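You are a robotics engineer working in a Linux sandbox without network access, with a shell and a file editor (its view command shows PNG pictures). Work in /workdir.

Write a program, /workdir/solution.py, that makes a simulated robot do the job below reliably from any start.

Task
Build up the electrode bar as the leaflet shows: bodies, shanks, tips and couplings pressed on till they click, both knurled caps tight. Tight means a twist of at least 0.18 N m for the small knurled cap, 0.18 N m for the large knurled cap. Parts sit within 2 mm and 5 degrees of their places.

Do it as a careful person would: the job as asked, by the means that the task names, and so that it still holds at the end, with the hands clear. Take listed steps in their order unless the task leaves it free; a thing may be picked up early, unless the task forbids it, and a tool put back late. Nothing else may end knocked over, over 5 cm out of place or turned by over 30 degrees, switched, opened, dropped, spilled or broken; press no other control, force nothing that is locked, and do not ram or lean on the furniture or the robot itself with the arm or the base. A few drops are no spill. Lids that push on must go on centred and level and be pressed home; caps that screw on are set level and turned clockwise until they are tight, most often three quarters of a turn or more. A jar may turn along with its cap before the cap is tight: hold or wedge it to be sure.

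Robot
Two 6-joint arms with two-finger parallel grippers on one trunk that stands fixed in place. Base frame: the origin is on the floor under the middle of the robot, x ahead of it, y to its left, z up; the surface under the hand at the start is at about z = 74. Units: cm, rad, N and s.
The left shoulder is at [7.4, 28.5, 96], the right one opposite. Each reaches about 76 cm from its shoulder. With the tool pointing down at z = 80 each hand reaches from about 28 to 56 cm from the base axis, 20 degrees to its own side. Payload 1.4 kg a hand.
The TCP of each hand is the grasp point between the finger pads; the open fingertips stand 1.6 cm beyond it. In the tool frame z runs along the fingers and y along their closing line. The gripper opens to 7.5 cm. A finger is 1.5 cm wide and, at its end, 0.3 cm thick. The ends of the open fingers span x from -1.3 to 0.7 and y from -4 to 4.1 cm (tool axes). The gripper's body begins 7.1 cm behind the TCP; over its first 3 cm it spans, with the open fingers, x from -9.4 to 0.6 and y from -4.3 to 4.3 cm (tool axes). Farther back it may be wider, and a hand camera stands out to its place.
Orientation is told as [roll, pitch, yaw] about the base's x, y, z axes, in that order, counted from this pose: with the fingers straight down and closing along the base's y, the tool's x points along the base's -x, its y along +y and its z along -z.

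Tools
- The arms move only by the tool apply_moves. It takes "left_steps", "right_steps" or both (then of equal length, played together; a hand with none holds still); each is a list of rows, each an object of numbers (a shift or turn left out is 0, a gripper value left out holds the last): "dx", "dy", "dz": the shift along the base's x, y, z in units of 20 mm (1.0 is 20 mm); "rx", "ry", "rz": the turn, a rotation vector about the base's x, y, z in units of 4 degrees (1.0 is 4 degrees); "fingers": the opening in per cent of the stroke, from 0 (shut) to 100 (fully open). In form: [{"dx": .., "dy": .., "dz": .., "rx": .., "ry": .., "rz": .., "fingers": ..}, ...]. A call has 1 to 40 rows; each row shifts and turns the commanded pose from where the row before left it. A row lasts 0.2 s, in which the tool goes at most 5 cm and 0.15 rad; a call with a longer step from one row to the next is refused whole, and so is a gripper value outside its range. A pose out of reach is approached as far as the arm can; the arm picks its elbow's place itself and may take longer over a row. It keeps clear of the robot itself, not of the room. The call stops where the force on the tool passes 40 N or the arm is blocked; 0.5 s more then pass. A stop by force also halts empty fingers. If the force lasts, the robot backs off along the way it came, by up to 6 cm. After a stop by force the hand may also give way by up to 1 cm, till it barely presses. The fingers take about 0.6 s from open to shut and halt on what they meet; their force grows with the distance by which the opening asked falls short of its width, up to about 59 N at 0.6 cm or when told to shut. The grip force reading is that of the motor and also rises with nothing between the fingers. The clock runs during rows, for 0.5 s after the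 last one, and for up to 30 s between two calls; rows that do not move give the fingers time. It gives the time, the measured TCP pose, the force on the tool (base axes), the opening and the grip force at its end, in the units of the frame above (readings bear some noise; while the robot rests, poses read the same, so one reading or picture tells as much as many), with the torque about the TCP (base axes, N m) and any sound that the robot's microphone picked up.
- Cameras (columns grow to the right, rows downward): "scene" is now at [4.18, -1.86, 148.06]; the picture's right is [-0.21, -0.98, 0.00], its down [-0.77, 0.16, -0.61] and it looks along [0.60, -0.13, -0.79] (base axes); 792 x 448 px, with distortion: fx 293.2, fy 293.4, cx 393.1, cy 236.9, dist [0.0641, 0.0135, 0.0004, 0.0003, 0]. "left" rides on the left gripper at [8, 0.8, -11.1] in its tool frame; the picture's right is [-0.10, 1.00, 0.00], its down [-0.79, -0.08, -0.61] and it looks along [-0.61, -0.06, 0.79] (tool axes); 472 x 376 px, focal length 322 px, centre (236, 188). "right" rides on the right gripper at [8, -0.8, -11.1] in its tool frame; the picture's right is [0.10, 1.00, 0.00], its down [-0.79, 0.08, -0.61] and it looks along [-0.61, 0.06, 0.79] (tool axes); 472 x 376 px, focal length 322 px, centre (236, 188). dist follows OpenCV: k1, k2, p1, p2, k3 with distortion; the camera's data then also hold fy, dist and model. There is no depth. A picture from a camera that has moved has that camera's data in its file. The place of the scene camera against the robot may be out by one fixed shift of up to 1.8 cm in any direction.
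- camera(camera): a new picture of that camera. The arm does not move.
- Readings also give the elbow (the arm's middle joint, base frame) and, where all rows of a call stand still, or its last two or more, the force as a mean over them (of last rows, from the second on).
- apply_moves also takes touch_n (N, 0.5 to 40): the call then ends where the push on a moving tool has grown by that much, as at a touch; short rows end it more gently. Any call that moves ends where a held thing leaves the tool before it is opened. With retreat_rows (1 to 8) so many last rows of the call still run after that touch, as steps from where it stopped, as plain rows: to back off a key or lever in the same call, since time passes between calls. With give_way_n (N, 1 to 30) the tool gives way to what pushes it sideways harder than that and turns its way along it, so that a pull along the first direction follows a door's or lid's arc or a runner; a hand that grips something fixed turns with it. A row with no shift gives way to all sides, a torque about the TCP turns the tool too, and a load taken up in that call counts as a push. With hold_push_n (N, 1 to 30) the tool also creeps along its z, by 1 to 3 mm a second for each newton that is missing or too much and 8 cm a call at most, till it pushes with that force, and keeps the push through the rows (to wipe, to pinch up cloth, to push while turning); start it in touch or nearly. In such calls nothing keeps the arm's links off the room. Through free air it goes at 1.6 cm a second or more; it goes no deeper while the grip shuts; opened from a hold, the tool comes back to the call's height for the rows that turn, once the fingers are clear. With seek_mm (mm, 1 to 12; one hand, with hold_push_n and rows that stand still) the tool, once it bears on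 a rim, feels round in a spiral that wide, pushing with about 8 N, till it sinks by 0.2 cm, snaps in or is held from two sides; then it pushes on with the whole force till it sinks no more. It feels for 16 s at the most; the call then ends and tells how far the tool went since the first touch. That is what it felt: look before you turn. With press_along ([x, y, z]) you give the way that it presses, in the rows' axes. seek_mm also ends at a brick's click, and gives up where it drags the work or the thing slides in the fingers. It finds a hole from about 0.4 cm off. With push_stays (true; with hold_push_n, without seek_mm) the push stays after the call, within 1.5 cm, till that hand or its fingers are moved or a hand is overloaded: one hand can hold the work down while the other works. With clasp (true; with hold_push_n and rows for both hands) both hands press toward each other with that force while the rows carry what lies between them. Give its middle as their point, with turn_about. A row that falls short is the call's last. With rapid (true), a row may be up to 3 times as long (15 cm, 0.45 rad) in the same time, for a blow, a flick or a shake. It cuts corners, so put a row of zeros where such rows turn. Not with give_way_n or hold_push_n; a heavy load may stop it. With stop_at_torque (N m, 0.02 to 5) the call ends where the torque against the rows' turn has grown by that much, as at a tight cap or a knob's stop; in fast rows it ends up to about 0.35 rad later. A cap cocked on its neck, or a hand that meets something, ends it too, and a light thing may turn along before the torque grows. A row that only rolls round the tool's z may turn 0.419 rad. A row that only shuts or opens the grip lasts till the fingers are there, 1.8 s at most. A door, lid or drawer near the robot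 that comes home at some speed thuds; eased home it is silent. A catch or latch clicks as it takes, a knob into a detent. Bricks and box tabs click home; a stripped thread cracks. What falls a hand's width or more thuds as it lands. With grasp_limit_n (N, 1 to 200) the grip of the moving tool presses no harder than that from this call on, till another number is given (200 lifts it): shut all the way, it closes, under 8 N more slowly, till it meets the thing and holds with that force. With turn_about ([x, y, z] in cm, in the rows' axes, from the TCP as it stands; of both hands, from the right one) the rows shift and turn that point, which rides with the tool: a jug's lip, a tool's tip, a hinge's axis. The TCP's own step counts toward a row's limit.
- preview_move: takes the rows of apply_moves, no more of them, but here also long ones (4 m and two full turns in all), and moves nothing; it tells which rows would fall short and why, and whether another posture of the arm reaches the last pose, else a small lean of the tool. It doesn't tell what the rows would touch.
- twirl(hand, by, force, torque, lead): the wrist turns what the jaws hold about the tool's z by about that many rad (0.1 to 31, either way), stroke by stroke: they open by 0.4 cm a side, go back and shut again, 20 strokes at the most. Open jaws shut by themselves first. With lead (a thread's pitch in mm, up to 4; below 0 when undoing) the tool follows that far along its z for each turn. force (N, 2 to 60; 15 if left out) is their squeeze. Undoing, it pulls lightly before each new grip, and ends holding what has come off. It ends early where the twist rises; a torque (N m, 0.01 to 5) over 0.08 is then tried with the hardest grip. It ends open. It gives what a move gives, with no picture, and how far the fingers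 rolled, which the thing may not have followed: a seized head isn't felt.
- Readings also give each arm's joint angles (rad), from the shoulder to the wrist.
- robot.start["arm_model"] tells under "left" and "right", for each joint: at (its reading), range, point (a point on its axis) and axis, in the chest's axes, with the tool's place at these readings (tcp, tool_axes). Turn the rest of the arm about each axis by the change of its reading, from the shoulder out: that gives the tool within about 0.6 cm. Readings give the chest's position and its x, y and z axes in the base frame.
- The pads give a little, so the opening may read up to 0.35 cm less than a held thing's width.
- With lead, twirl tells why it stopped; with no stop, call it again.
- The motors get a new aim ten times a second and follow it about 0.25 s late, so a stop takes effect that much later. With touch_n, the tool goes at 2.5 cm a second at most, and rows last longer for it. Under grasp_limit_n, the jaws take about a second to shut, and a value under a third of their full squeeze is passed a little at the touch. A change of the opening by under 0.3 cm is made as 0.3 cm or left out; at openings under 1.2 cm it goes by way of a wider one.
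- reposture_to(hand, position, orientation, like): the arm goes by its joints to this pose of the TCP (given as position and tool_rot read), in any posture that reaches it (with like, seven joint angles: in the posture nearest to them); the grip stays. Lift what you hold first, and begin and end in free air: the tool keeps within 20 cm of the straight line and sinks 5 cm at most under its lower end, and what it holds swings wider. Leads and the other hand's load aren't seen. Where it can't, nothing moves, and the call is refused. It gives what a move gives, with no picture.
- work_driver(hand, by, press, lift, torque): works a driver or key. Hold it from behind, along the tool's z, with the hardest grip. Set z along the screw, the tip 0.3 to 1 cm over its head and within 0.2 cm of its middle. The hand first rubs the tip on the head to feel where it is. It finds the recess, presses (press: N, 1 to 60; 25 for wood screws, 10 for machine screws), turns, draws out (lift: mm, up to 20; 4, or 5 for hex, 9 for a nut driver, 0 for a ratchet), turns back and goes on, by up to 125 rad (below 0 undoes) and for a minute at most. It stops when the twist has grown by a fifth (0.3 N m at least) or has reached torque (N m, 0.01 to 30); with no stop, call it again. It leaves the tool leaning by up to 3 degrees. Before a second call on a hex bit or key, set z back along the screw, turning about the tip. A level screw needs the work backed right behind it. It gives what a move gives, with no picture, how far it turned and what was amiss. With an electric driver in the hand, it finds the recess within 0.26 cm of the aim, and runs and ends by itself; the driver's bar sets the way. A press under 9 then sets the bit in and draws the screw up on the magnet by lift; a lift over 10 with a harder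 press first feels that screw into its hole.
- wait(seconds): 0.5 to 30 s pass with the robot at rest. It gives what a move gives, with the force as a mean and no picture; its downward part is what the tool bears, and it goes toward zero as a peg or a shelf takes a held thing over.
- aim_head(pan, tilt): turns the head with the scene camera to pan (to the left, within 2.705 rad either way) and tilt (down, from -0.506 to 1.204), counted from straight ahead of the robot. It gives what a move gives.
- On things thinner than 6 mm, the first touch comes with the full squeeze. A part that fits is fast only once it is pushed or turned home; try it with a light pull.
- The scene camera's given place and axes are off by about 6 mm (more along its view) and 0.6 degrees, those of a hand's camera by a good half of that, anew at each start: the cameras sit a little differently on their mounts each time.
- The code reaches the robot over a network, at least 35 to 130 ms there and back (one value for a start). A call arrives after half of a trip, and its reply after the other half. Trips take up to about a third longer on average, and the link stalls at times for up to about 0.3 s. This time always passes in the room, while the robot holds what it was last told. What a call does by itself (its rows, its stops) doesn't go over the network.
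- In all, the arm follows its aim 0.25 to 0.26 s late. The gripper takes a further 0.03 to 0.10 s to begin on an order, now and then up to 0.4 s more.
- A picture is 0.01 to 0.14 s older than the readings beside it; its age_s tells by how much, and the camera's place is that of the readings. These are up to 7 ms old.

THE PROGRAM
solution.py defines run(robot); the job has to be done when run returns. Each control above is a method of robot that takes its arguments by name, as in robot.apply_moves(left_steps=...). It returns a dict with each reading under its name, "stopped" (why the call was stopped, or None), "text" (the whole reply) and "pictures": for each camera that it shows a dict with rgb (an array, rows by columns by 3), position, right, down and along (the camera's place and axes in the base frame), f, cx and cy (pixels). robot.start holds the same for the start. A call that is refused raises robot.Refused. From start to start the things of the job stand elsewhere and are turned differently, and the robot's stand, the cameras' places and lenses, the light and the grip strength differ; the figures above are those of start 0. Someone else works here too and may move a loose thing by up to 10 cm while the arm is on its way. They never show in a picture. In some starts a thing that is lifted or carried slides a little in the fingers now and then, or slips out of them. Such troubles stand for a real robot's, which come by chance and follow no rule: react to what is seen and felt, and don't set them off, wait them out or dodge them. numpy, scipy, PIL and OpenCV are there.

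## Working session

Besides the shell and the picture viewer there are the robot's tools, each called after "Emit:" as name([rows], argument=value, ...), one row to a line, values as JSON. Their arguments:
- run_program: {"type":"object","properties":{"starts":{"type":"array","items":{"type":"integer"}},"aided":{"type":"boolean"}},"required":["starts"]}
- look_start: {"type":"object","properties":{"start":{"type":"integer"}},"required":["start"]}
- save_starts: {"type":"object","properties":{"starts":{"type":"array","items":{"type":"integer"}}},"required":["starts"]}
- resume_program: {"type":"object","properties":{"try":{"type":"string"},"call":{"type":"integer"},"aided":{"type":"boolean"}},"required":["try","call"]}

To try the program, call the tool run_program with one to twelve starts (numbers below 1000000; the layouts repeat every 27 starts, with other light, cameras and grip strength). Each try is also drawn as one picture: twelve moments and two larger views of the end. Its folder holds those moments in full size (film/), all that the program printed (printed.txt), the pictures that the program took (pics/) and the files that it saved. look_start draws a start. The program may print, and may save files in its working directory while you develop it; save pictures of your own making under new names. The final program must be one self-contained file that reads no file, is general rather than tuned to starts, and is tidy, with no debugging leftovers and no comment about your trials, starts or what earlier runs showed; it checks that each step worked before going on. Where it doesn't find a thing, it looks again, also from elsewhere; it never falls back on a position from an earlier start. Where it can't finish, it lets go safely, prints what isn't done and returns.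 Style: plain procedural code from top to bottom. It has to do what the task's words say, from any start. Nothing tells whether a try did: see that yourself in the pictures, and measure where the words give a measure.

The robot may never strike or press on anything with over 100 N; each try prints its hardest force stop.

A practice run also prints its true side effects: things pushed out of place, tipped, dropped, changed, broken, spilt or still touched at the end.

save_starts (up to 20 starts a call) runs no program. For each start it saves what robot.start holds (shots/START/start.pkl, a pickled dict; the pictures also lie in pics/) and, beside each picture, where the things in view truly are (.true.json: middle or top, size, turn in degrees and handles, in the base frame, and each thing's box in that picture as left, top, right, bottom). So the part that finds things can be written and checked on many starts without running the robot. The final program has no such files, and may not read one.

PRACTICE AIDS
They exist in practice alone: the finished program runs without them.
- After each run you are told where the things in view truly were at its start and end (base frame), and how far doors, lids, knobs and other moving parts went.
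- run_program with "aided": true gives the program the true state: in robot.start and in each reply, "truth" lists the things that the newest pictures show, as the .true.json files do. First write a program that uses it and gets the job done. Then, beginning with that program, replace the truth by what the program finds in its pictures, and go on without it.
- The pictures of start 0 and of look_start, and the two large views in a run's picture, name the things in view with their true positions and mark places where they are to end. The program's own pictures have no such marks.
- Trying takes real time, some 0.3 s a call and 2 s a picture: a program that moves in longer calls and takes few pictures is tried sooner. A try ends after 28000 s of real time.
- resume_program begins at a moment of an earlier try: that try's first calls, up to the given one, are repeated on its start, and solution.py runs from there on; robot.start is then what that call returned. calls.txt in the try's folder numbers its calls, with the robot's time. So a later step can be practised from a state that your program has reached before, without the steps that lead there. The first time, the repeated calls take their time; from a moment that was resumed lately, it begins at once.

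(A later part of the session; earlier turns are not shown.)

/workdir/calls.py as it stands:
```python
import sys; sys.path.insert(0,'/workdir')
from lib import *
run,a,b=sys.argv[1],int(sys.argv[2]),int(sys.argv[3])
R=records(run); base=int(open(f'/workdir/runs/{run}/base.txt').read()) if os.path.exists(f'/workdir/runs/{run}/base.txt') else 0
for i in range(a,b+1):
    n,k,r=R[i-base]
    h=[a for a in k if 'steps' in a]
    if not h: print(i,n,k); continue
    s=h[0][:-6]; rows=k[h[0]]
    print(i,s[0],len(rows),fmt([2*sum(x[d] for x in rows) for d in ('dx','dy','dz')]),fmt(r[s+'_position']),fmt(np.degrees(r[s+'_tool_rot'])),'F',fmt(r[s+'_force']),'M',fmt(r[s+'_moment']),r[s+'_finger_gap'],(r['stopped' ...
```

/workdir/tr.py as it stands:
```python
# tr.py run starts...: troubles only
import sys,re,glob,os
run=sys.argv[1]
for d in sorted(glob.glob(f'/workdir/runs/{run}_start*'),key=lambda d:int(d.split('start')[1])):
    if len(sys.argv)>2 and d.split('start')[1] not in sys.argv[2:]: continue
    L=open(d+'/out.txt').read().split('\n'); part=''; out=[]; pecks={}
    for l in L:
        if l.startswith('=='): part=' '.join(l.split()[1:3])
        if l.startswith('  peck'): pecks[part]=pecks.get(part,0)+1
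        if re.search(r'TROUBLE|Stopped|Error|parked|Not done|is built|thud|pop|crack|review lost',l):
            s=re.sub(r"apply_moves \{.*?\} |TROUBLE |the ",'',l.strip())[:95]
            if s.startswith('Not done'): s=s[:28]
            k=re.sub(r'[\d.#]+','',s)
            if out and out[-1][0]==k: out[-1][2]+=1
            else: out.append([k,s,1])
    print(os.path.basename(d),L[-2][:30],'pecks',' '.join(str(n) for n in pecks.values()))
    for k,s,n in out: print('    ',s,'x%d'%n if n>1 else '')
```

Emit:
run_program(starts=[27,31,33,36,39,40,41,43,56,59,61,62], aided=true)

```text
start 27: the program ran to its end; ended at 1675 s after 1098 calls; force stops 0; side effects: none; picture: runs/047_start27/film.png
truly, at the start (base frame, cm): long water tube middle [37.7, 14.8, 78.5], turned -85.0 degrees; small insulating bush middle [61.5, -5.6, 75.4], turned 77.0 degrees; small ceramic pin middle [39.1, -44.7, 76.1], turned -174.0 degrees; large insulating bush middle [32.2, -34.3, 75.4], turned 87.0 degrees; large ceramic pin middle [55.6, -10.3, 76.1], turned -76.0 degrees; long copper shank middle [52.4, -0.3, 75.9], turned -21.0 degrees; domed welding tip middle [61.6, -12.0, 75.1], turned -58.0 degrees; short copper shank middle [33.1, -7.4, 75.1], turned -151.0 degrees; domed welding tip middle [34.0, 2.7, 75.1], turned 167.0 degrees; small electrode body middle [48.9, -31.8, 75.3], turned -104.0 degrees; small knurled cap middle [58.8, -25.6, 75.4], turned 68.0 degrees; large electrode body middle [34.1, -19.4, 75.7], turned 45.0 degrees; large knurled cap middle [36.6, -29.0, 75.4], turned -97.0 degrees; blue water coupling middle [40.9, 28.0, 75.0], turned -164.0 degrees; red water coupling middle [57.6, -17.3, 75.0], turned 178.0 degrees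; black shank holder middle [44.0, 12.5, 75.4], turned -85.0 degrees
truly, at the end (base frame, cm): large ceramic pin middle [48.0, -14.2, 82.5], turned 109.0 degrees; long copper shank middle [48.0, -1.8, 80.4], turned 138.0 degrees; domed welding tip middle [48.0, -1.8, 84.3], turned -6.0 degrees; short copper shank middle [48.0, -20.2, 79.4], turned -126.0 degrees; domed welding tip middle [48.0, -20.2, 82.4], turned 68.0 degrees; small electrode body middle [48.0, -7.8, 78.8], turned -96.0 degrees; small knurled cap middle [48.0, -7.8, 81.7], turned 51.0 degrees; large electrode body middle [48.0, -14.2, 78.8], turned -74.0 degrees; large knurled cap middle [48.0, -14.2, 81.7], turned -59.0 degrees; blue water coupling middle [48.0, 2.8, 79.2], turned 103.0 degrees; red water coupling middle [48.0, -24.8, 79.2], turned 69.0 degrees; white stem holder middle [54.0, -39.0, 75.3], turned -90.0 degrees

start 31: the program ran to its end; ended at 1868 s after 1243 calls; force stops 0; side effects: none; picture: runs/047_start31/film.png
truly, at the start (base frame, cm): long water tube middle [43.0, 27.6, 78.5], turned -89.0 degrees; small insulating bush middle [38.9, -34.6, 75.4], turned -122.0 degrees; small ceramic pin middle [69.5, -22.9, 76.1], turned 94.0 degrees; large insulating bush middle [63.0, -16.5, 75.4], turned -33.0 degrees; large ceramic pin middle [38.0, -27.2, 76.1], turned -10.0 degrees; long copper shank middle [36.6, 24.7, 75.1], turned 28.0 degrees; domed welding tip middle [32.7, 25.6, 75.1], turned 13.0 degrees; short copper shank middle [55.3, 9.8, 75.1], turned -98.0 degrees; domed welding tip middle [36.9, -3.0, 75.1], turned 135.0 degrees; small electrode body middle [45.9, -40.5, 75.3], turned -56.0 degrees; small knurled cap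 middle [58.7, 4.9, 75.4], turned 150.0 degrees; large electrode body middle [64.6, -34.5, 75.7], turned -54.0 degrees; large knurled cap middle [38.3, -14.6, 75.4], turned -143.0 degrees; blue water coupling middle [32.3, 10.3, 75.0], turned -125.0 degrees; red water coupling middle [52.4, 8.3, 75.8], turned -35.0 degrees; black shank holder middle [49.0, 24.9, 75.4], turned -89.0 degrees
truly, at the end (base frame, cm): large ceramic pin middle [48.0, -4.2, 82.5], turned 130.0 degrees; long copper shank middle [48.0, 8.2, 80.4], turned -177.0 degrees; domed welding tip middle [48.0, -10.2, 82.4], turned -102.0 degrees; short copper shank middle [48.0, -10.2, 79.4], turned -148.0 degrees; domed welding tip middle [48.0, 8.2, 84.4], turned -56.0 degrees; small electrode body middle [48.0, 2.2, 78.8], turned -171.0 degrees; small knurled cap middle [48.0, 2.2, 81.7], turned 61.0 degrees; large electrode body middle [48.0, -4.2, 78.8], turned -77.0 degrees; large knurled cap middle [48.0, -4.2, 81.7], turned -121.0 degrees; blue water coupling middle [48.0, 12.8, 79.2], turned -149.0 degrees; red water coupling middle [48.0, -14.8, 79.2], turned -1.0 degrees; black shank holder middle [49.0, 24.9, 75.4], turned -89.0 degrees

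start 33: the program ran to its end; ended at 1814 s after 1076 calls; force stops 1, the hardest at 40 N; side effects: none; picture: runs/047_start33/film.png
truly, at the start (base frame, cm): long water tube middle [43.1, 19.1, 78.5], turned -93.0 degrees; small insulating bush middle [37.0, -30.9, 75.4], turned -128.0 degrees; small ceramic pin middle [52.1, -16.3, 76.9], turned -106.0 degrees; large insulating bush middle [35.1, -1.1, 75.4], turned -165.0 degrees; large ceramic pin middle [42.8, -38.4, 76.1], turned 180.0 degrees; long copper shank middle [37.7, -7.7, 75.1], turned 171.0 degrees; domed welding tip middle [58.3, 6.1, 75.1], turned -120.0 degrees; short copper shank middle [49.1, 27.9, 75.1], turned 104.0 degrees; domed welding tip middle [30.2, -0.5, 75.1], turned -133.0 degrees; small electrode body middle [62.0, -49.4, 75.3], turned 142.0 degrees; small knurled cap middle [43.3, -29.5, 75.4], turned -80.0 degrees; large electrode body middle [36.5, -22.6, 75.7], turned -112.0 degrees; large knurled cap middle [38.0, -36.0, 75.4], turned 36.0 degrees; blue water coupling middle [35.4, 21.7, 75.0], turned 178.0 degrees; red water coupling middle [56.9, -6.6, 75.0], turned -135.0 degrees; black shank holder middle [48.9, 15.9, 75.4], turned -93.0 degrees
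truly, at the end (base frame, cm): long copper shank middle [48.0, -1.8, 80.4], turned 142.0 degrees; domed welding tip middle [48.0, -1.8, 84.3], turned -121.0 degrees; short copper shank middle [48.0, -20.2, 79.4], turned -130.0 degrees; domed welding tip middle [48.0, -20.2, 82.3], turned 178.0 degrees; small electrode body middle [48.0, -7.8, 78.8], turned -165.0 degrees; small knurled cap middle [48.0, -7.8, 81.7], turned -77.0 degrees; large electrode body middle [48.0, -14.2, 78.8], turned -157.0 degrees; large knurled cap middle [48.0, -14.2, 81.7], turned -177.0 degrees; blue water coupling middle [48.0, 2.8, 79.2], turned 115.0 degrees; red water coupling middle [48.0, -24.9, 79.2], turned -133.0 degrees; white stem holder middle [54.0, -39.0, 75.3], turned -90.0 degrees

start 36: the program ran to its end; ended at 1889 s after 1229 calls; force stops 0; side effects: none; picture: runs/047_start36/film.png
truly, at the start (base frame, cm): long water tube middle [53.6, 38.7, 78.5], turned -98.0 degrees; short water tube middle [59.6, 37.8, 77.5], turned -98.0 degrees; small insulating bush middle [61.9, 13.3, 75.4], turned -124.0 degrees; small ceramic pin middle [36.9, 11.9, 76.1], turned -131.0 degrees; long copper shank middle [43.3, 14.4, 75.1], turned -97.0 degrees; domed welding tip middle [67.0, 18.9, 75.1], turned -113.0 degrees; short copper shank middle [67.8, 1.9, 75.1], turned 17.0 degrees; domed welding tip middle [43.2, 5.8, 75.1], turned -158.0 degrees; small electrode body middle [40.1, -29.4, 75.3], turned -112.0 degrees; small knurled cap middle [62.6, -8.6, 75.4], turned 103.0 degrees; large electrode body middle [44.2, -21.9, 75.7], turned 66.0 degrees; large knurled cap middle [42.2, -10.1, 75.4], turned -169.0 degrees; blue water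 coupling middle [40.9, 33.3, 75.0], turned -12.0 degrees; red water coupling middle [61.9, 6.9, 75.0], turned 103.0 degrees; black shank holder middle [59.2, 35.1, 75.4], turned -98.0 degrees; white stem holder middle [59.0, -24.0, 75.3], turned -90.0 degrees
truly, at the end (base frame, cm): large ceramic pin middle [53.0, 0.8, 82.5], turned -87.0 degrees; long copper shank middle [53.0, 13.2, 80.4], turned 90.0 degrees; domed welding tip middle [53.0, 13.2, 84.3], turned -53.0 degrees; short copper shank middle [53.0, -5.2, 79.4], turned -71.0 degrees; domed welding tip middle [53.0, -5.2, 82.3], turned 92.0 degrees; small electrode body middle [53.0, 7.2, 78.8], turned 112.0 degrees; small knurled cap middle [53.0, 7.2, 81.7], turned 88.0 degrees; large electrode body middle [53.0, 0.8, 78.8], turned 179.0 degrees; large knurled cap middle [53.0, 0.8, 81.7], turned 121.0 degrees; blue water coupling middle [53.0, 17.8, 79.2], turned 90.0 degrees; red water coupling middle [53.0, -9.8, 79.2], turned -56.0 degrees

start 39: the program ran to its end; ended at 1562 s after 1004 calls; force stops 0; side effects: none; picture: runs/047_start39/film.png
truly, at the start (base frame, cm): long water tube middle [47.9, 25.6, 78.5], turned -128.0 degrees; short water tube middle [52.7, 21.9, 77.5], turned -128.0 degrees; small insulating bush middle [33.6, -5.3, 75.4], turned 1.0 degrees; small ceramic pin middle [61.6, -17.0, 76.1], turned 63.0 degrees; large insulating bush middle [57.2, 6.5, 75.4], turned -163.0 degrees; large ceramic pin middle [56.7, -16.8, 76.1], turned 77.0 degrees; long copper shank middle [34.3, 24.2, 75.1], turned -95.0 degrees; domed welding tip middle [49.2, 35.9, 75.1], turned -170.0 degrees; short copper shank middle [65.5, 26.0, 75.1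], turned -87.0 degrees; domed welding tip middle [35.9, 4.1, 75.1], turned -96.0 degrees; small electrode body middle [39.0, -24.0, 75.3], turned 12.0 degrees; small knurled cap middle [33.5, -17.8, 75.4], turned -146.0 degrees; large electrode body middle [31.8, -26.4, 75.7], turned 42.0 degrees; large knurled cap middle [57.3, -7.4, 75.4], turned -114.0 degrees; blue water coupling middle [41.9, -0.8, 75.1], turned -140.0 degrees; red water coupling middle [37.7, -9.4, 75.0], turned -21.0 degrees
truly, at the end (base frame, cm): large ceramic pin middle [48.0, -9.2, 82.5], turned -74.0 degrees; long copper shank middle [48.0, 3.2, 80.4], turned 149.0 degrees; domed welding tip middle [48.0, -15.2, 82.3], turned 73.0 degrees; short copper shank middle [48.0, -15.2, 79.4], turned 146.0 degrees; domed welding tip middle [48.0, 3.2, 84.3], turned -127.0 degrees; small electrode body middle [48.0, -2.8, 78.8], turned -95.0 degrees; small knurled cap middle [48.0, -2.8, 81.7], turned -3.0 degrees; large electrode body middle [48.0, -9.2, 78.8], turned -166.0 degrees; large knurled cap middle [48.0, -9.2, 81.7], turned -157.0 degrees; blue water coupling middle [48.0, 7.8, 79.2], turned 146.0 degrees; red water coupling middle [48.0, -19.8, 79.2], turned -99.0 degrees; white stem holder middle [54.0, -34.0, 75.3], turned -90.0 degrees

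start 40: the program ran to its end; ended at 1735 s after 1134 calls; force stops 0; side effects: none; picture: runs/047_start40/film.png
truly, at the start (base frame, cm): long water tube middle [45.0, 29.8, 78.5], turned -90.0 degrees; small insulating bush middle [46.6, 17.7, 75.4], turned -102.0 degrees; small ceramic pin middle [57.5, -10.0, 76.1], turned 170.0 degrees; large insulating bush middle [32.6, 10.2, 75.4], turned -113.0 degrees; large ceramic pin middle [38.5, -31.3, 76.1], turned 152.0 degrees; long copper shank middle [31.3, 20.3, 75.1], turned -93.0 degrees; domed welding tip middle [39.1, -4.9, 75.1], turned 124.0 degrees; short copper shank middle [39.1, 13.8, 75.1], turned 35.0 degrees; domed welding tip middle [62.8, 17.5, 75.1], turned 36.0 degrees; small electrode body middle [62.1, -8.8, 75.3], turned -10.0 degrees; small knurled cap middle [60.8, -2.1, 75.4], turned -66.0 degrees; large electrode body middle [60.2, -19.4, 75.7], turned -47.0 degrees; large knurled cap middle [37.2, -18.5, 75.4], turned 69.0 degrees; blue water coupling middle [47.8, 34.9, 75.0], turned -180.0 degrees; red water coupling middle [39.6, 5.0, 75.0], turned -21.0 degrees; black shank holder middle [51.0, 27.0, 75.4], turned -90.0 degrees
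truly, at the end (base frame, cm): small ceramic pin middle [48.0, 2.2, 82.5], turned 46.0 degrees; large ceramic pin middle [48.0, -4.2, 82.5], turned -98.0 degrees; long copper shank middle [48.0, 8.2, 80.4], turned 161.0 degrees; domed welding tip middle [48.0, -10.2, 82.4], turned 114.0 degrees; short copper shank middle [48.0, -10.2, 79.4], turned -89.0 degrees; domed welding tip middle [48.0, 8.2, 84.3], turned 113.0 degrees; small electrode body middle [48.0, 2.2, 78.8], turned 147.0 degrees; small knurled cap middle [48.0, 2.2, 81.7], turned -109.0 degrees; large electrode body middle [48.0, -4.2, 78.8], turned 118.0 degrees; large knurled cap middle [48.0, -4.2, 81.7], turned 153.0 degrees; blue water coupling middle [48.0, 12.8, 79.2], turned 36.0 degrees; red water coupling middle [48.0, -14.8, 79.2], turned -89.0 degrees; black shank holder middle [51.0, 27.0, 75.4], turned -90.0 degrees

start 41: the program ran to its end; ended at 1789 s after 1178 calls; force stops 0; side effects: none; picture: runs/047_start41/film.png
truly, at the start (base frame, cm): long water tube middle [50.0, 19.8, 78.5], turned -90.0 degrees; short water tube middle [56.0, 19.8, 77.5], turned -90.0 degrees; small insulating bush middle [50.3, -31.6, 75.4], turned 37.0 degrees; small ceramic pin middle [49.8, -17.7, 76.9], turned -77.0 degrees; large insulating bush middle [54.4, 8.9, 75.4], turned -119.0 degrees; large ceramic pin middle [42.1, -32.3, 76.1], turned 36.0 degrees; long copper shank middle [64.2, 28.2, 75.1], turned -48.0 degrees; domed welding tip middle [41.9, -3.0, 75.1], turned -156.0 degrees; short copper shank middle [44.8, 12.7, 75.1], turned 88.0 degrees; domed welding tip middle [40.0, 12.9, 75.1], turned -74.0 degrees; small electrode body middle [48.8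, -39.8, 75.3], turned 164.0 degrees; small knurled cap middle [37.4, -39.3, 75.4], turned 32.0 degrees; large electrode body middle [65.2, -12.6, 75.7], turned -159.0 degrees; large knurled cap middle [41.6, -15.6, 75.4], turned -171.0 degrees; blue water coupling middle [47.1, -7.3, 75.1], turned -127.0 degrees; red water coupling middle [61.4, 5.2, 75.0], turned 63.0 degrees
truly, at the end (base frame, cm): large ceramic pin middle [53.0, -14.2, 82.5], turned -84.0 degrees; long copper shank middle [53.0, -1.8, 80.4], turned 176.0 degrees; domed welding tip middle [53.0, -20.2, 82.4], turned -153.0 degrees; short copper shank middle [53.0, -20.2, 79.4], turned -86.0 degrees; domed welding tip middle [53.0, -1.8, 84.4], turned -53.0 degrees; small electrode body middle [53.0, -7.8, 78.8], turned 110.0 degrees; small knurled cap middle [53.0, -7.8, 81.7], turned -157.0 degrees; large electrode body middle [53.0, -14.2, 78.8], turned 173.0 degrees; large knurled cap middle [53.0, -14.2, 81.7], turned 137.0 degrees; blue water coupling middle [53.0, 2.8, 79.3], turned 139.0 degrees; red water coupling middle [53.0, -24.8, 79.2], turned -97.0 degrees

start 43: the program ran to its end; ended at 899 s after 630 calls; force stops 0; side effects: el body small on the floor; picture: runs/047_start43/film.png
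truly, at the start (base frame, cm): long water tube middle [45.8, 9.4, 78.5], turned -89.0 degrees; short water tube middle [51.8, 9.5, 77.5], turned -89.0 degrees; small insulating bush middle [36.9, -43.2, 75.4], turned 126.0 degrees; small ceramic pin middle [40.3, -46.1, 76.1], turned 165.0 degrees; large insulating bush middle [30.7, -11.7, 75.4], turned 159.0 degrees; large ceramic pin middle [58.5, -33.2, 76.1], turned 131.0 degrees; long copper shank middle [59.3, -10.6, 75.1], turned 133.0 degrees; domed welding tip middle [35.5, 2.7, 75.1], turned 135.0 degrees; short copper shank middle [48.5, -2.2, 75.1], turned 10.0 degrees; domed welding tip middle [57.4, -22.2, 75.1], turned -16.0 degrees; small electrode body middle [42.5, -41.3, 75.3], turned 34.0 degrees; small knurled cap middle [35.9, -9.7, 75.4], turned 76.0 degrees; large electrode body middle [35.8, -26.6, 75.7], turned 100.0 degrees; large knurled cap middle [43.9, -65.9, 75.4], turned 139.0 degrees; blue water coupling middle [66.5, 3.8, 75.0], turned -175.0 degrees; red water coupling middle [55.5, 16.4, 75.0], turned -121.0 degrees
truly, at the end (base frame, cm): long water tube middle [45.8, 9.4, 78.5], turned -89.0 degrees; short water tube middle [51.8, 9.5, 77.5], turned -89.0 degrees; small insulating bush middle [36.9, -43.2, 75.4], turned 126.0 degrees; small ceramic pin middle [40.3, -46.1, 76.1], turned 165.0 degrees; large insulating bush middle [30.7, -11.7, 75.4], turned 159.0 degrees; large ceramic pin middle [58.5, -33.2, 76.1], turned 131.0 degrees; long copper shank middle [59.3, -10.6, 75.1], turned 133.0 degrees; domed welding tip middle [35.5, 2.7, 75.1], turned 135.0 degrees; short copper shank middle [48.5, -2.2, 75.1], turned 10.0 degrees; domed welding tip middle [57.4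, -22.2, 75.1], turned -16.0 degrees; small knurled cap middle [35.9, -9.7, 75.4], turned 76.0 degrees; large electrode body middle [35.9, -26.5, 75.7], turned 9.0 degrees; large knurled cap middle [43.9, -65.9, 75.4], turned 139.0 degrees; blue water coupling middle [66.5, 3.8, 75.0], turned -175.0 degrees; red water coupling middle [55.5, 16.4, 75.0], turned -121.0 degrees; white stem holder middle [54.0, -49.0, 75.3], turned -90.0 degrees

start 56: the program ran to its end; ended at 1953 s after 1217 calls; force stops 0; side effects: none; picture: runs/047_start56/film.png
truly, at the start (base frame, cm): long water tube middle [48.1, 16.2, 78.5], turned -92.0 degrees; short water tube middle [54.1, 16.0, 77.5], turned -92.0 degrees; small insulating bush middle [56.8, 3.5, 75.4], turned -40.0 degrees; small ceramic pin middle [39.1, -18.4, 76.1], turned -145.0 degrees; large insulating bush middle [37.7, -4.8, 75.4], turned 48.0 degrees; large ceramic pin middle [61.9, -30.7, 76.1], turned -117.0 degrees; long copper shank middle [56.7, -4.0, 75.1], turned 29.0 degrees; domed welding tip middle [53.8, 23.3, 75.1], turned -149.0 degrees; short copper shank middle [61.7, -17.3, 75.1], turned 27.0 degrees; domed welding tip middle [39.3, 7.6, 75.1], turned -15.0 degrees; small electrode body middle [55.3, -26.6, 75.3], turned 131.0 degrees; small knurled cap middle [49.6, -53.6, 75.4], turned -73.0 degrees; large electrode body middle [31.0, -25.2, 75.7], turned 18.0 degrees; large knurled cap middle [56.7, -19.5, 75.4], turned -57.0 degrees; blue water coupling middle [38.4, 19.5, 75.0], turned 23.0 degrees; red water coupling middle [50.7, 7.0, 75.0], turned 89.0 degrees
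truly, at the end (base frame, cm): long copper shank middle [48.0, -1.8, 80.4], turned 120.0 degrees; domed welding tip middle [48.0, -20.2, 82.3], turned 139.0 degrees; short copper shank middle [48.0, -20.2, 79.4], turned -93.0 degrees; domed welding tip middle [48.0, -1.8, 84.4], turned -18.0 degrees; small electrode body middle [48.0, -7.8, 78.8], turned 159.0 degrees; small knurled cap middle [48.0, -7.8, 81.7], turned 153.0 degrees; large electrode body middle [48.0, -14.2, 78.8], turned -166.0 degrees; large knurled cap middle [48.0, -14.2, 81.7], turned -92.0 degrees; blue water coupling middle [48.0, 2.8, 79.2], turned 149.0 degrees; red water coupling middle [48.0, -24.8, 79.2], turned -55.0 degrees; white stem holder middle [54.0, -39.0, 75.3], turned -90.0 degrees

start 59: the program ran to its end; ended at 2836 s after 2301 calls; force stops 0; side effects: none; picture: runs/047_start59/film.png
truly, at the start (base frame, cm): long water tube middle [42.6, 36.9, 78.5], turned -84.0 degrees; short water tube middle [48.6, 37.5, 77.5], turned -84.0 degrees; small insulating bush middle [36.2, 14.0, 75.4], turned 178.0 degrees; small ceramic pin middle [57.4, 4.3, 76.1], turned 131.0 degrees; large insulating bush middle [36.0, -3.9, 75.4], turned -167.0 degrees; large ceramic pin middle [46.8, -17.2, 76.1], turned 67.0 degrees; long copper shank middle [60.9, 4.7, 75.1], turned -104.0 degrees; domed welding tip middle [35.3, 6.4, 75.1], turned -150.0 degrees; domed welding tip middle [33.5, 28.4, 75.1], turned -76.0 degrees; small electrode body middle [44.2, -26.2, 75.3], turned 102.0 degrees; small knurled cap middle [62.4, -6.9, 75.4], turned -81.0 degrees; large electrode body middle [48.0, -11.9, 75.7], turned -83.0 degrees; large knurled cap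 middle [64.2, -19.3, 75.4], turned -32.0 degrees; blue water coupling middle [55.5, 9.0, 75.0], turned 106.0 degrees; red water coupling middle [55.2, 28.3, 75.0], turned -30.0 degrees; black shank holder middle [48.9, 34.8, 75.4], turned -84.0 degrees
truly, at the end (base frame, cm): long water tube middle [42.6, 36.9, 78.5], turned -84.0 degrees; short water tube middle [48.6, 37.5, 77.5], turned -84.0 degrees; small insulating bush middle [48.0, 12.2, 80.6], turned -126.0 degrees; small ceramic pin middle [47.9, 12.2, 82.5], turned 130.0 degrees; large insulating bush middle [48.0, 5.7, 80.6], turned 52.0 degrees; large ceramic pin middle [48.0, 5.8, 82.5], turned 76.0 degrees; long copper shank middle [60.9, 4.7, 75.1], turned -104.0 degrees; domed welding tip middle [35.3, 6.4, 75.1], turned -150.0 degrees; short copper shank middle [62.9, 37.9, 75.1], turned 166.0 degrees; domed welding tip middle [33.5, 28.4, 75.1], turned -76.0 degrees; small electrode body middle [48.0, 12.2, 78.8], turned 174.0 degrees; small knurled cap middle [39.3, 21.0, 75.4], turned -125.0 degrees; large electrode body middle [48.0, 5.8, 78.8], turned 53.0 degrees; large knurled cap middle [64.2, -19.3, 75.4], turned -32.0 degrees; blue water coupling middle [66.8, 9.5, 75.0], turned -2.0 degrees; red water coupling middle [55.2, 28.3, 75.0], turned -30.0 degrees

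start 61: the program ran to its end; ended at 2005 s after 1314 calls; force stops 0; side effects: none; picture: runs/047_start61/film.png
truly, at the start (base frame, cm): small insulating bush middle [58.4, -17.8, 75.4], turned 75.0 degrees; small ceramic pin middle [54.3, -30.4, 77.1], turned 95.0 degrees; large insulating bush middle [47.2, -26.6, 75.4], turned 92.0 degrees; large ceramic pin middle [64.8, 7.5, 76.1], turned -39.0 degrees; long copper shank middle [42.9, 41.1, 75.1], turned 103.0 degrees; domed welding tip middle [46.9, 30.4, 75.1], turned 24.0 degrees; short copper shank middle [74.2, 35.9, 75.1], turned -1.0 degrees; domed welding tip middle [37.7, 9.2, 75.1], turned -7.0 degrees; small electrode body middle [53.5, -22.4, 75.3], turned 1.0 degrees; small knurled cap middle [39.8, 14.3, 75.4], turned 36.0 degrees; large electrode body middle [59.0, 6.6, 75.7], turned -77.0 degrees; large knurled cap middle [39.6, 1.4, 75.4], turned -134.0 degrees; blue water coupling middle [39.2, 25.6, 75.0], turned -140.0 degrees; red water coupling middle [45.8, 17.4, 75.0], turned -118.0 degrees; black shank holder middle [61.2, 36.0, 75.4], turned -102.0 degrees; white stem holder middle [60.2, -28.1, 75.3], turned -72.0 degrees
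truly, at the end (base frame, cm): large ceramic pin middle [53.0, 0.8, 82.5], turned -17.0 degrees; long copper shank middle [53.0, 13.2, 80.4], turned 91.0 degrees; domed welding tip middle [53.0, -5.2, 82.4], turned -123.0 degrees; short copper shank middle [53.0, -5.2, 79.4], turned 143.0 degrees; domed welding tip middle [53.0, 13.2, 84.4], turned 179.0 degrees; small electrode body middle [53.0, 7.2, 78.8], turned 136.0 degrees; small knurled cap middle [53.0, 7.2, 81.7], turned 179.0 degrees; large electrode body middle [53.0, 0.8, 78.8], turned -86.0 degrees; large knurled cap middle [53.0, 0.8, 81.7], turned -153.0 degrees; blue water coupling middle [53.0, 17.8, 79.2], turned 99.0 degrees; red water coupling middle [53.0, -9.8, 79.2], turned -169.0 degrees

start 62: the program ran to its end; ended at 1941 s after 1261 calls; force stops 0; side effects: none; picture: runs/047_start62/film.png
truly, at the start (base frame, cm): long water tube middle [52.0, 28.9, 78.5], turned -104.0 degrees; small insulating bush middle [41.5, -32.4, 75.4], turned 26.0 degrees; small ceramic pin middle [49.0, -9.8, 76.9], turned -66.0 degrees; large insulating bush middle [55.8, -25.2, 75.4], turned 24.0 degrees; large ceramic pin middle [66.0, -17.5, 76.1], turned -155.0 degrees; long copper shank middle [46.4, 9.4, 75.1], turned -79.0 degrees; short copper shank middle [34.6, 1.6, 75.1], turned -103.0 degrees; domed welding tip middle [41.6, -16.1, 75.1], turned 174.0 degrees; small electrode body middle [49.5, -31.5, 75.3], turned -78.0 degrees; small knurled cap middle [36.5, -15.5, 75.4], turned -171.0 degrees; large electrode body middle [35.3, -29.6, 75.7], turned -83.0 degrees; large knurled cap middle [56.9, -44.0, 75.4], turned 8.0 degrees; blue water coupling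 middle [42.1, 28.3, 75.0], turned 134.0 degrees; red water coupling middle [65.5, -8.6, 75.0], turned -130.0 degrees; black shank holder middle [57.1, 24.7, 75.4], turned -104.0 degrees; white stem holder middle [59.0, -34.0, 75.3], turned -90.0 degrees
truly, at the end (base frame, cm): long copper shank middle [53.0, 3.2, 80.4], turned 137.0 degrees; domed welding tip middle [53.0, 3.2, 84.4], turned -165.0 degrees; short copper shank middle [53.0, -15.2, 79.4], turned 164.0 degrees; domed welding tip middle [53.0, -15.2, 82.3], turned -29.0 degrees; small electrode body middle [53.0, -2.8, 78.8], turned 141.0 degrees; small knurled cap middle [53.0, -2.8, 81.7], turned 71.0 degrees; large electrode body middle [53.0, -9.2, 78.8], turned -100.0 degrees; large knurled cap middle [53.0, -9.2, 81.7], turned 169.0 degrees; blue water coupling middle [53.0, 7.8, 79.2], turned 46.0 degrees; red water coupling middle [53.0, -19.8, 79.2], turned -169.0 degrees
```

```bash
cd /workdir && python3 tr.py 047 | cut -c1-330
```

```text
047_start27 real 1870 cpu 85 pecks 1 1 1 3 2 1 2 2 2 4 4 3 2 2 4 2
     stopped in row 1 (right hand): held thing left tool; commanded pose is now measured one 681 
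     long shank isn't between fingers 691 
     review lost red coupling T[0.87 -4.91 -0.02 t90/90] #1042 
     The electrode bar is built. 
047_start31 real 1982 cpu 83 pecks 1 24 3 5 1 1 2 2 2 4 2 2 2 2 2 4
     large body has swung round in fingers 148 
     large body didn't click 331 
     stopped in row 5 (right hand): held thing left tool; commanded pose is now measured one 655 
     !! #1089 t=1622.2 ['heard: pop'] 
     The electrode bar is built. 
047_start33 real 1833 cpu 93 pecks 1 3 1 1 2 1 2 2 2 2 2 3 2 2 2 2
     The electrode bar is built. 
047_start36 real 2014 cpu 77 pecks 2 4 1 1 1 1 2 2 2 11 3 7 2 2 2 2
     review lost short shank T[-0.20 -8.95 -0.02 t90/90] #883 
     !! #1028 t=1575.6 ['heard: pop'] 
     The electrode bar is built. 
047_start39 real 1777 cpu 64 pecks 2 2 1 3 1 1 2 2 2 2 3 3 2 2 2 2
     review lost small body T[3.42 8.27 -0.02 t90/90] #77 
     second tip didn't click 873 
     The electrode bar is built. 
047_start40 real 1867 cpu 82 pecks 10 1 1 1 2 1 2 2 2 2 4 6 2 2 2 2
     review lost large body T[-2.06 -5.22 -0.04 t90/90] #180 
     The electrode bar is built. 
047_start41 real 1802 cpu 68 pecks 8 1 3 1 1 2 2 2 2 2 2 8 2 2 2 2
     The electrode bar is built. 
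047_start43 real 931 cpu 46 pecks 
     stopped in row 4 (right hand): held thing left tool; commanded pose is now measured one 88 
     !! #89 t=137.5 ['heard: thud, thud'] 
     small body is nowhere to be seen 157 
     review lost small body  #174 
     small body is nowhere to be seen 239 x7
     Stopped: small body is nowhere to be seen 
     Not done: small body, large  
047_start56 real 1946 cpu 81 pecks 1 11 1 2 2 1 2 2 2 2 5 4 2 5 2 2
     fingers didn't close on red coupling 1119 
     The electrode bar is built. 
047_start59 real 3092 cpu 92 pecks 8 2 1 2 1 1 248
     review lost short tube T[-0.01 0.13 -0.01 t0/0] #261 
     stopped in row 9 (right hand): held thing left tool; commanded pose is now measured one 372 
     small cap doesn't go in 660 x8
     Stopped: small cap doesn't go in 
     Not done: small cap, large c 
047_start61 real 1985 cpu 75 pecks 2 6 18 1 2 1 2 2 2 3 3 8 2 3 5 2
     The electrode bar is built. 
047_start62 real 1968 cpu 97 pecks 1 2 2 3 2 4 2 2 2 9 4 6 2 4 2 2
     stopped in row 6 (left hand): held thing left tool; commanded pose is now measured one 911 x2
     first tip didn't click 1007 
     red coupling didn't click 1243 
     The electrode bar is built. 
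```

```bash
cd /workdir && head -24 runs/047_start43/out.txt | cut -c1-260; python3 calls.py 047_start43 78 92 | cut -c1-220; echo; grep -v resync runs/047_start59/out.txt | sed -n '/== small pin/,/TROUBLE the small cap/p' | grep -v "^  held" | cut -c1-170 | head -90
```

```text
  resync l (0.24 -1.14 1.21 0.04 -0.20 0.23) (0.24 -1.14 1.23 0.02 -0.20 0.23) bend 61 25
  resync l (0.60 0.20 1.07 -1.53 0.18 0.44) (0.60 0.20 1.07 -1.53 0.18 0.44) bend 88 36
left 4 (0.32 1.17 0.09 1.88 -0.09 -0.33) (0.12 -0.86) (8.94 0.65 -11.4)
right 4 (0.58 0.61 -0.02 -0.02 0.72 2.91) (-0.10 -0.15) (7.68 -1.20 -10.7)
bar (48.0 -21.2 74.0) (0.00 0.00 -0.18) lost []
== small body t 100.2
  examine (42.3 -41.7 75.3) fit 0.93 seen 1.00 lead 0.43 T[-0.18 -0.39 -0.01 t90/90] #75
  plan 5.1 r s-90 l2.3 c0.0 yaw35 -> r s-90 l2.3 c0.0 yaw90 (36.0 -18.0 75.3)
  take 0.93 0.91 (0.12 0.07 0.14) T[-0.06 -0.32 0.13 t90/90] #79
  #85 shut 2.56 err (0.10 -0.05 0.05) 0.4deg gap 2.54
  held 0.87 (0.09 0.01 -0.12) 0.2deg T[-0.18 -0.34 0.20 t91/90] #87 
  plan 5.1 r sinf l0.0 c0.0 yaw34 -> r sinf l0.0 c0.0 yaw90 (36.0 -18.0 75.3)
   !! #88 t=136.1 apply_moves {} ['stopped in row 4 (right hand): the held thing left the tool; the commanded pose is now the measured one']
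  TROUBLE stopped in row 4 (right hand): the held thing left the tool; the commanded pose is now the measured one 88
   !! #89 t=137.5 apply_moves {} ['heard: thud, thud']
  resync r (0.75 0.08 -0.65 0.76 0.19 0.85) (0.75 0.12 -0.69 0.87 0.24 0.84) bend 89 99
  resync r (-0.12 -0.15 1.18 -1.47 0.37 -0.20) (-0.12 -0.24 1.33 -1.60 0.26 -0.21) bend 66 103
  resync r (-0.18 0.74 -1.76 1.07 0.15 -0.03) (-0.20 0.77 -1.78 1.07 0.14 -0.05) bend 39 114
  resync r (0.32 -2.28 4.46 -2.45 0.78 0.30) (0.32 -2.28 4.43 -2.42 0.78 0.30) bend 29 128
  resync r (0.04 0.27 1.31 -2.06 0.05 0.12) (0.08 0.22 1.35 -2.15 0.14 0.15) bend 100 136
  resync r (-0.07 0.69 -1.76 1.19 -0.02 -0.30) (-0.07 0.69 -1.76 1.19 -0.02 -0.30) bend 89 144
  TROUBLE the small body is nowhere to be seen 157
  resync r (0.71 -0.89 0.35 0.29 0.17 1.03) (0.71 -0.87 0.32 0.30 0.17 1.03) bend 110 160
  resync r (-0.00 -0.15 1.37 -1.32 0.26 -0.27) (-0.00 -0.15 1.37 -1.32 0.26 -0.27) bend 91 171
78 r 2 (0.32 0.20 0.27) (42.4 -41.5 79.3) (0.40 -0.86 37.5) F (-2.30 -1.20 -0.30) M (-0.02 0.00 0.01) 3.9 
79 camera {'camera': 'right'}
80 r 3 (-0.48 -0.15 -2.50) (42.2 -41.6 77.5) (0.69 -1.09 36.5) F (-3.00 0.90 1.00) M (0.01 0.02 0.01) 3.9 
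81 r 3 (0.61 -0.10 0.55) (42.7 -41.7 77.7) (-0.29 -1.38 36.8) F (0.50 -0.60 -0.90) M (0.04 -0.01 0.01) 3.9 
82 r 4 (-0.48 0.30 -0.27) (42.3 -41.5 77.5) (0.52 -1.20 36.7) F (1.00 -0.30 0.30) M (-0.02 0.02 0.01) 3.9 
83 r 5 (-0.12 -0.11 -1.77) (42.2 -41.4 75.9) (0.40 -0.80 36.9) F (-0.50 0.30 1.30) M (0.03 0.01 0.03) 3.9 
84 r 4 (0.44 -0.29 0.52) (42.5 -41.7 76.1) (0.00 -1.20 36.6) F (-1.60 0.70 0.40) M (-0.03 -0.01 -0.02) 3.9 
85 r 1 (0.00 0.00 0.00) (42.5 -41.7 76.1) (0.23 -1.60 36.6) F (2.20 0.50 -0.10) M (-0.04 0.06 -0.04) 2.54 
86 r 5 (0.30 -0.03 2.51) (42.5 -41.7 77.9) (0.11 -1.60 36.8) F (0.00 0.10 -3.50) M (-0.03 -0.03 -0.01) 2.54 
87 camera {'camera': 'right'}
88 r 11 (-6.41 24.2 -0.72) (39.6 -29.0 81.3) (0.11 -1.60 63.1) F (-1.30 -0.10 -1.30) M (-0.05 -0.06 -0.03) 0.0 stopped in row 4 (right hand):
89 r 4 (-1.76 -3.40 2.62) (37.8 -32.4 83.8) (-1.03 -12.5 82.7) F (3.10 0.30 -1.50) M (-0.02 0.01 0.03) 0.0 
90 r 1 (0.00 0.00 0.00) (37.8 -32.4 83.8) (-0.97 -12.5 82.6) F (0.30 0.00 -1.00) M (0.00 -0.02 -0.01) 0.0 
91 camera {'camera': 'right'}
92 r 10 (3.56 7.16 10.1) (41.5 -25.2 94.0) (16.3 21.6 136.3) F (5.80 2.60 1.50) M (0.06 0.07 -0.07) 0.0 

== small pin t 429.4
  examine (57.4 4.25 76.1) fit 0.52 seen 0.34 lead 1.00 T[-0.02 -0.05 -0.01 t0/0] #299
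  examine (57.4 4.17 76.1) fit 0.74 seen 0.88 lead 1.00 T[-0.04 -0.13 -0.01 t0/0] #304
  plan 0.8 l s30 l3.2 c0.4 yaw10 -> l s30 l3.2 c0.4 yaw-0 
  take 0.70 0.82 (0.04 0.07 0.03) T[0.00 -0.05 0.02 t0/0] #308
  #312 shut 0.59 err (0.08 -0.03 -0.08) 0.2deg gap 0.48
  plan 0.3 l sinf l0.0 c0.3 yaw-60 -> l sinf l0.0 c0.3 yaw-0 
  seat (0.02 0.04 -0.02) (-0.20 -0.20)
  peck 1.6 (0.02 0.04) from (0.06 0.00 2.18) to (0.04 -0.06 0.70) F (-0.40 -0.50 0.20)
  in (0.15 -0.10 -0.08) F (-6.50 3.90 1.90)
  left T[-0.02 -0.10 -0.04 t0/0]
  over (0.75 0.94 0.72 0.46 0.36 0.38 0.34 0.39) 1.00 (0.05 0.03 0.07) T[-0.02 -0.10 -0.04 t0/0] #328
== large pin t 467.4
  examine (46.7 -17.4 76.1) fit 0.68 seen 1.00 lead 1.00 T[-0.07 -0.16 -0.02 t0/0] #332
  examine (46.7 -17.3 76.1) fit 0.67 seen 1.00 lead 1.00 T[-0.12 -0.11 -0.01 t0/0] #335
  plan 0.9 r s30 l3.2 c0.5 yaw0 -> r s30 l3.2 c0.4 yaw10 
  take 0.58 0.93 (0.10 0.05 -0.04) T[-0.03 -0.06 -0.05 t0/0] #339
  #342 shut 0.98 err (0.06 -0.10 0.01) 0.3deg gap 0.84
  plan 0.3 r sinf l0.0 c0.3 yaw60 -> r sinf l0.0 c0.3 yaw10 
  seat (0.02 -0.04 -0.03) (-0.18 0.11)
  peck 1.6 (0.02 -0.04) from (0.06 -0.06 2.16) to (-0.02 -0.04 0.40) F (-2.60 -1.40 -0.60)
  in (0.06 -0.01 -0.03) F (-3.10 -3.10 0.10)
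  left T[-0.03 -0.10 -0.04 t0/0]
  over (0.80 0.87 0.63 0.46 0.35 0.29 0.33 0.43) 1.00 (0.05 -0.04 0.05) T[-0.03 -0.10 -0.04 t0/0] #358
== small cap t 506.4
  examine (62.4 -6.86 75.4) fit 0.79 seen 1.00 lead 1.00 T[0.04 0.04 0.01 t0/0] #362
  plan 1.0 r s40 l2.0 c0.5 yaw47 -> r s40 l2.0 c0.5 yaw30 
  take 1.00 0.93 (-0.14 -0.05 0.11) T[-0.10 -0.01 0.11 t0/0] #366
  #369 shut 2.54 err (0.10 -0.00 0.03) 0.4deg gap 2.49
  plan 0.5 r sinf l0.0 c0.5 yaw47 -> r sinf l0.0 c0.5 yaw20 
   !! #372 t=528.5 apply_moves {} ['stopped in row 9 (right hand): the held thing left the tool; the commanded pose is now the measured one']
  TROUBLE stopped in row 9 (right hand): the held thing left the tool; the commanded pose is now the measured one 372
  examine (57.7 10.9 75.3) fit 0.98 seen 0.80 lead 1.00 T[0.06 0.11 -0.03 t90/90] #380
  bred rate_grips left cost 1.5 reach 0.85 room 0.68 depth 0.77 width 3.0 (63.9 23.7 -8.77) (1.41 -0.05 0.37)
  bred rate_grips right cost 2.6 reach 0.42 room 0.34 depth 0.54 width 3.1 (74.6 47.1 -4.38) (0.53 0.19 0.14)
  plan 1.5 l snan l1.4 c1.5 yaw68 -> l s125 l3.0 c2.7 yaw-120 (39.0 15.0 75.3)
  take 0.99 0.95 (-0.03 -0.19 0.13) T[0.03 -0.07 0.10 t90/90] #386
  #394 shut 3.03 err (-0.08 -0.02 -0.05) 0.3deg gap 2.77
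  plan 7.2 l sinf l0.0 c0.3 yaw67 -> l sinf l0.0 c0.5 yaw-29 (39.0 21.0 75.3)
  #402 down err (0.20 0.02 0.18) 0.5deg gap 2.77
  examine (39.2 21.0 75.3) fit 0.28 seen 1.00 lead 1.00 T[0.80 -0.79 -0.03 t90/90] #409
  examine (38.5 21.9 75.3) fit 0.90 seen 1.00 lead 1.00 T[0.07 0.07 -0.03 t90/90] #412
  plan 6.5 l s-55 l0.5 c3.0 yaw-114 -> l s-55 l0.5 c3.5 yaw-140 
  take 0.99 0.90 (-0.03 0.17 0.22) T[0.04 0.24 0.19 t91/90] #416
  #420 shut 2.54 err (-0.03 0.05 0.03) 0.5deg gap 2.44
  plan 2.1 l sinf l0.0 c2.2 yaw-107 -> l sinf l0.0 c2.1 yaw-140 
  seat (-0.02 0.08 0.06) (0.24 0.07)
  peck 3.9 (-0.02 0.08) from (0.05 0.05 4.54) to (-0.05 -0.09 2.98) F (-0.10 -0.10 0.20)
  peck 1.6 (-0.02 0.08) from (-0.05 -0.05 2.16) to (0.18 0.13 1.94) F (-3.40 1.10 4.10)
  peck 1.6 (-0.06 0.04) from (-0.05 0.05 2.25) to (0.16 0.13 1.89) F (-3.10 3.50 4.20)
  peck 1.6 (-0.10 -0.00) from (-0.03 -0.05 2.16) to (0.17 0.09 1.90) F (-2.60 -0.30 2.10)
  peck 1.6 (-0.18 -0.00) from (-0.02 -0.02 2.34) to (0.20 0.11 1.90) F (-2.60 0.50 3.70)
  peck 1.6 (-0.18 -0.08) from (-0.05 0.02 2.16) to (0.18 0.08 1.89) F (-2.40 1.40 3.20)
  peck 1.6 (-0.18 0.24) from (0.02 -0.06 2.28) to (0.24 -0.05 1.91) F (-3.00 0.70 4.10)
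  peck 1.6 (-0.30 -0.00) from (0.01 -0.05 2.23) to (0.24 0.11 1.90) F (-1.20 1.80 3.50)
  peck 1.6 (-0.10 -0.20) from (-0.04 -0.00 2.28) to (0.12 0.13 1.90) F (-1.50 0.50 5.10)
  peck 1.6 (-0.02 0.40) from (-0.00 -0.03 2.15) to (0.26 0.01 1.97) F (-3.30 0.40 4.10)
  peck 1.6 (-0.30 0.12) from (-0.03 -0.03 2.19) to (0.26 -0.05 1.91) F (-0.80 0.10 4.50)
  peck 1.6 (-0.30 -0.16) from (0.03 0.04 2.25) to (0.27 0.06 1.90) F (-1.60 2.80 2.70)
  peck 1.6 (0.30 -0.00) from (-0.08 -0.01 2.24) to (-0.00 0.16 1.94) F (-5.20 0.20 6.80)
  peck 1.6 (-0.18 0.32) from (-0.05 -0.05 2.21) to (0.28 -0.05 1.90) F (-3.50 1.60 4.60)
  peck 1.6 (-0.38 -0.08) from (0.04 -0.06 2.23) to (0.25 0.04 1.89) F (-1.20 1.10 4.30)
  peck 1.6 (0.22 -0.16) from (-0.02 0.03 2.29) to (0.07 0.29 1.95) F (-0.80 -0.80 3.60)
  peck 1.6 (-0.34 0.20) from (0.00 -0.04 2.34) to (0.29 -0.00 1.91) F (-0.90 -1.30 3.20)
  peck 1.6 (-0.22 -0.32) from (-0.05 0.02 2.32) to (0.14 0.14 1.88) F (-0.50 0.50 3.90)
  peck 1.6 (-0.46 -0.04) from (0.04 -0.04 2.35) to (0.26 -0.02 1.86) F (-0.50 0.80 3.50)
  peck 1.6 (-0.06 0.48) from (-0.03 -0.14 2.18) to (0.22 -0.09 1.96) F (-1.60 -0.40 4.10)
  peck 1.6 (0.22 -0.20) from (-0.06 0.01 2.22) to (0.03 0.31 1.93) F (-3.80 2.00 5.50)
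  peck 1.6 (-0.30 0.32) from (0.02 -0.04 2.14) to (0.37 -0.08 1.94) F (-0.30 -0.10 2.00)
  peck 1.6 (-0.42 -0.28) from (0.02 -0.01 2.26) to (0.25 0.08 1.89) F (-0.70 1.20 3.50)
  peck 1.6 (0.46 0.36) from (-0.15 -0.08 2.15) to (0.01 0.10 2.02) F (-6.50 -0.50 5.50)
  peck 1.6 (-0.46 0.12) from (0.08 -0.10 2.26) to (0.31 -0.11 1.85) F (-0.50 -0.70 4.10)
  peck 1.6 (0.06 -0.36) from (-0.12 0.09 2.11) to (0.07 0.28 1.91) F (-3.10 1.70 4.50)
  peck 1.6 (-0.18 0.44) from (0.01 -0.07 2.12) to (0.30 -0.09 1.92) F (-1.70 -1.30 4.80)
  peck 1.6 (-0.50 -0.20) from (0.07 -0.00 2.33) to (0.27 0.05 1.86) F (-0.20 1.40 4.80)
  peck 1.6 (0.50 0.04) from (-0.09 0.07 2.45) to (0.00 0.31 2.20) F (-6.60 -0.40 6.30)
  peck 1.6 (-0.42 0.24) from (0.07 -0.09 2.25) to (0.32 -0.06 1.89) F (-0.10 -0.40 4.40)
  peck 1.6 (-0.18 -0.44) from (-0.03 0.05 2.21) to (0.11 0.18 1.87) F (-1.40 2.20 4.00)
  TROUBLE the small cap doesn't go in 660
```

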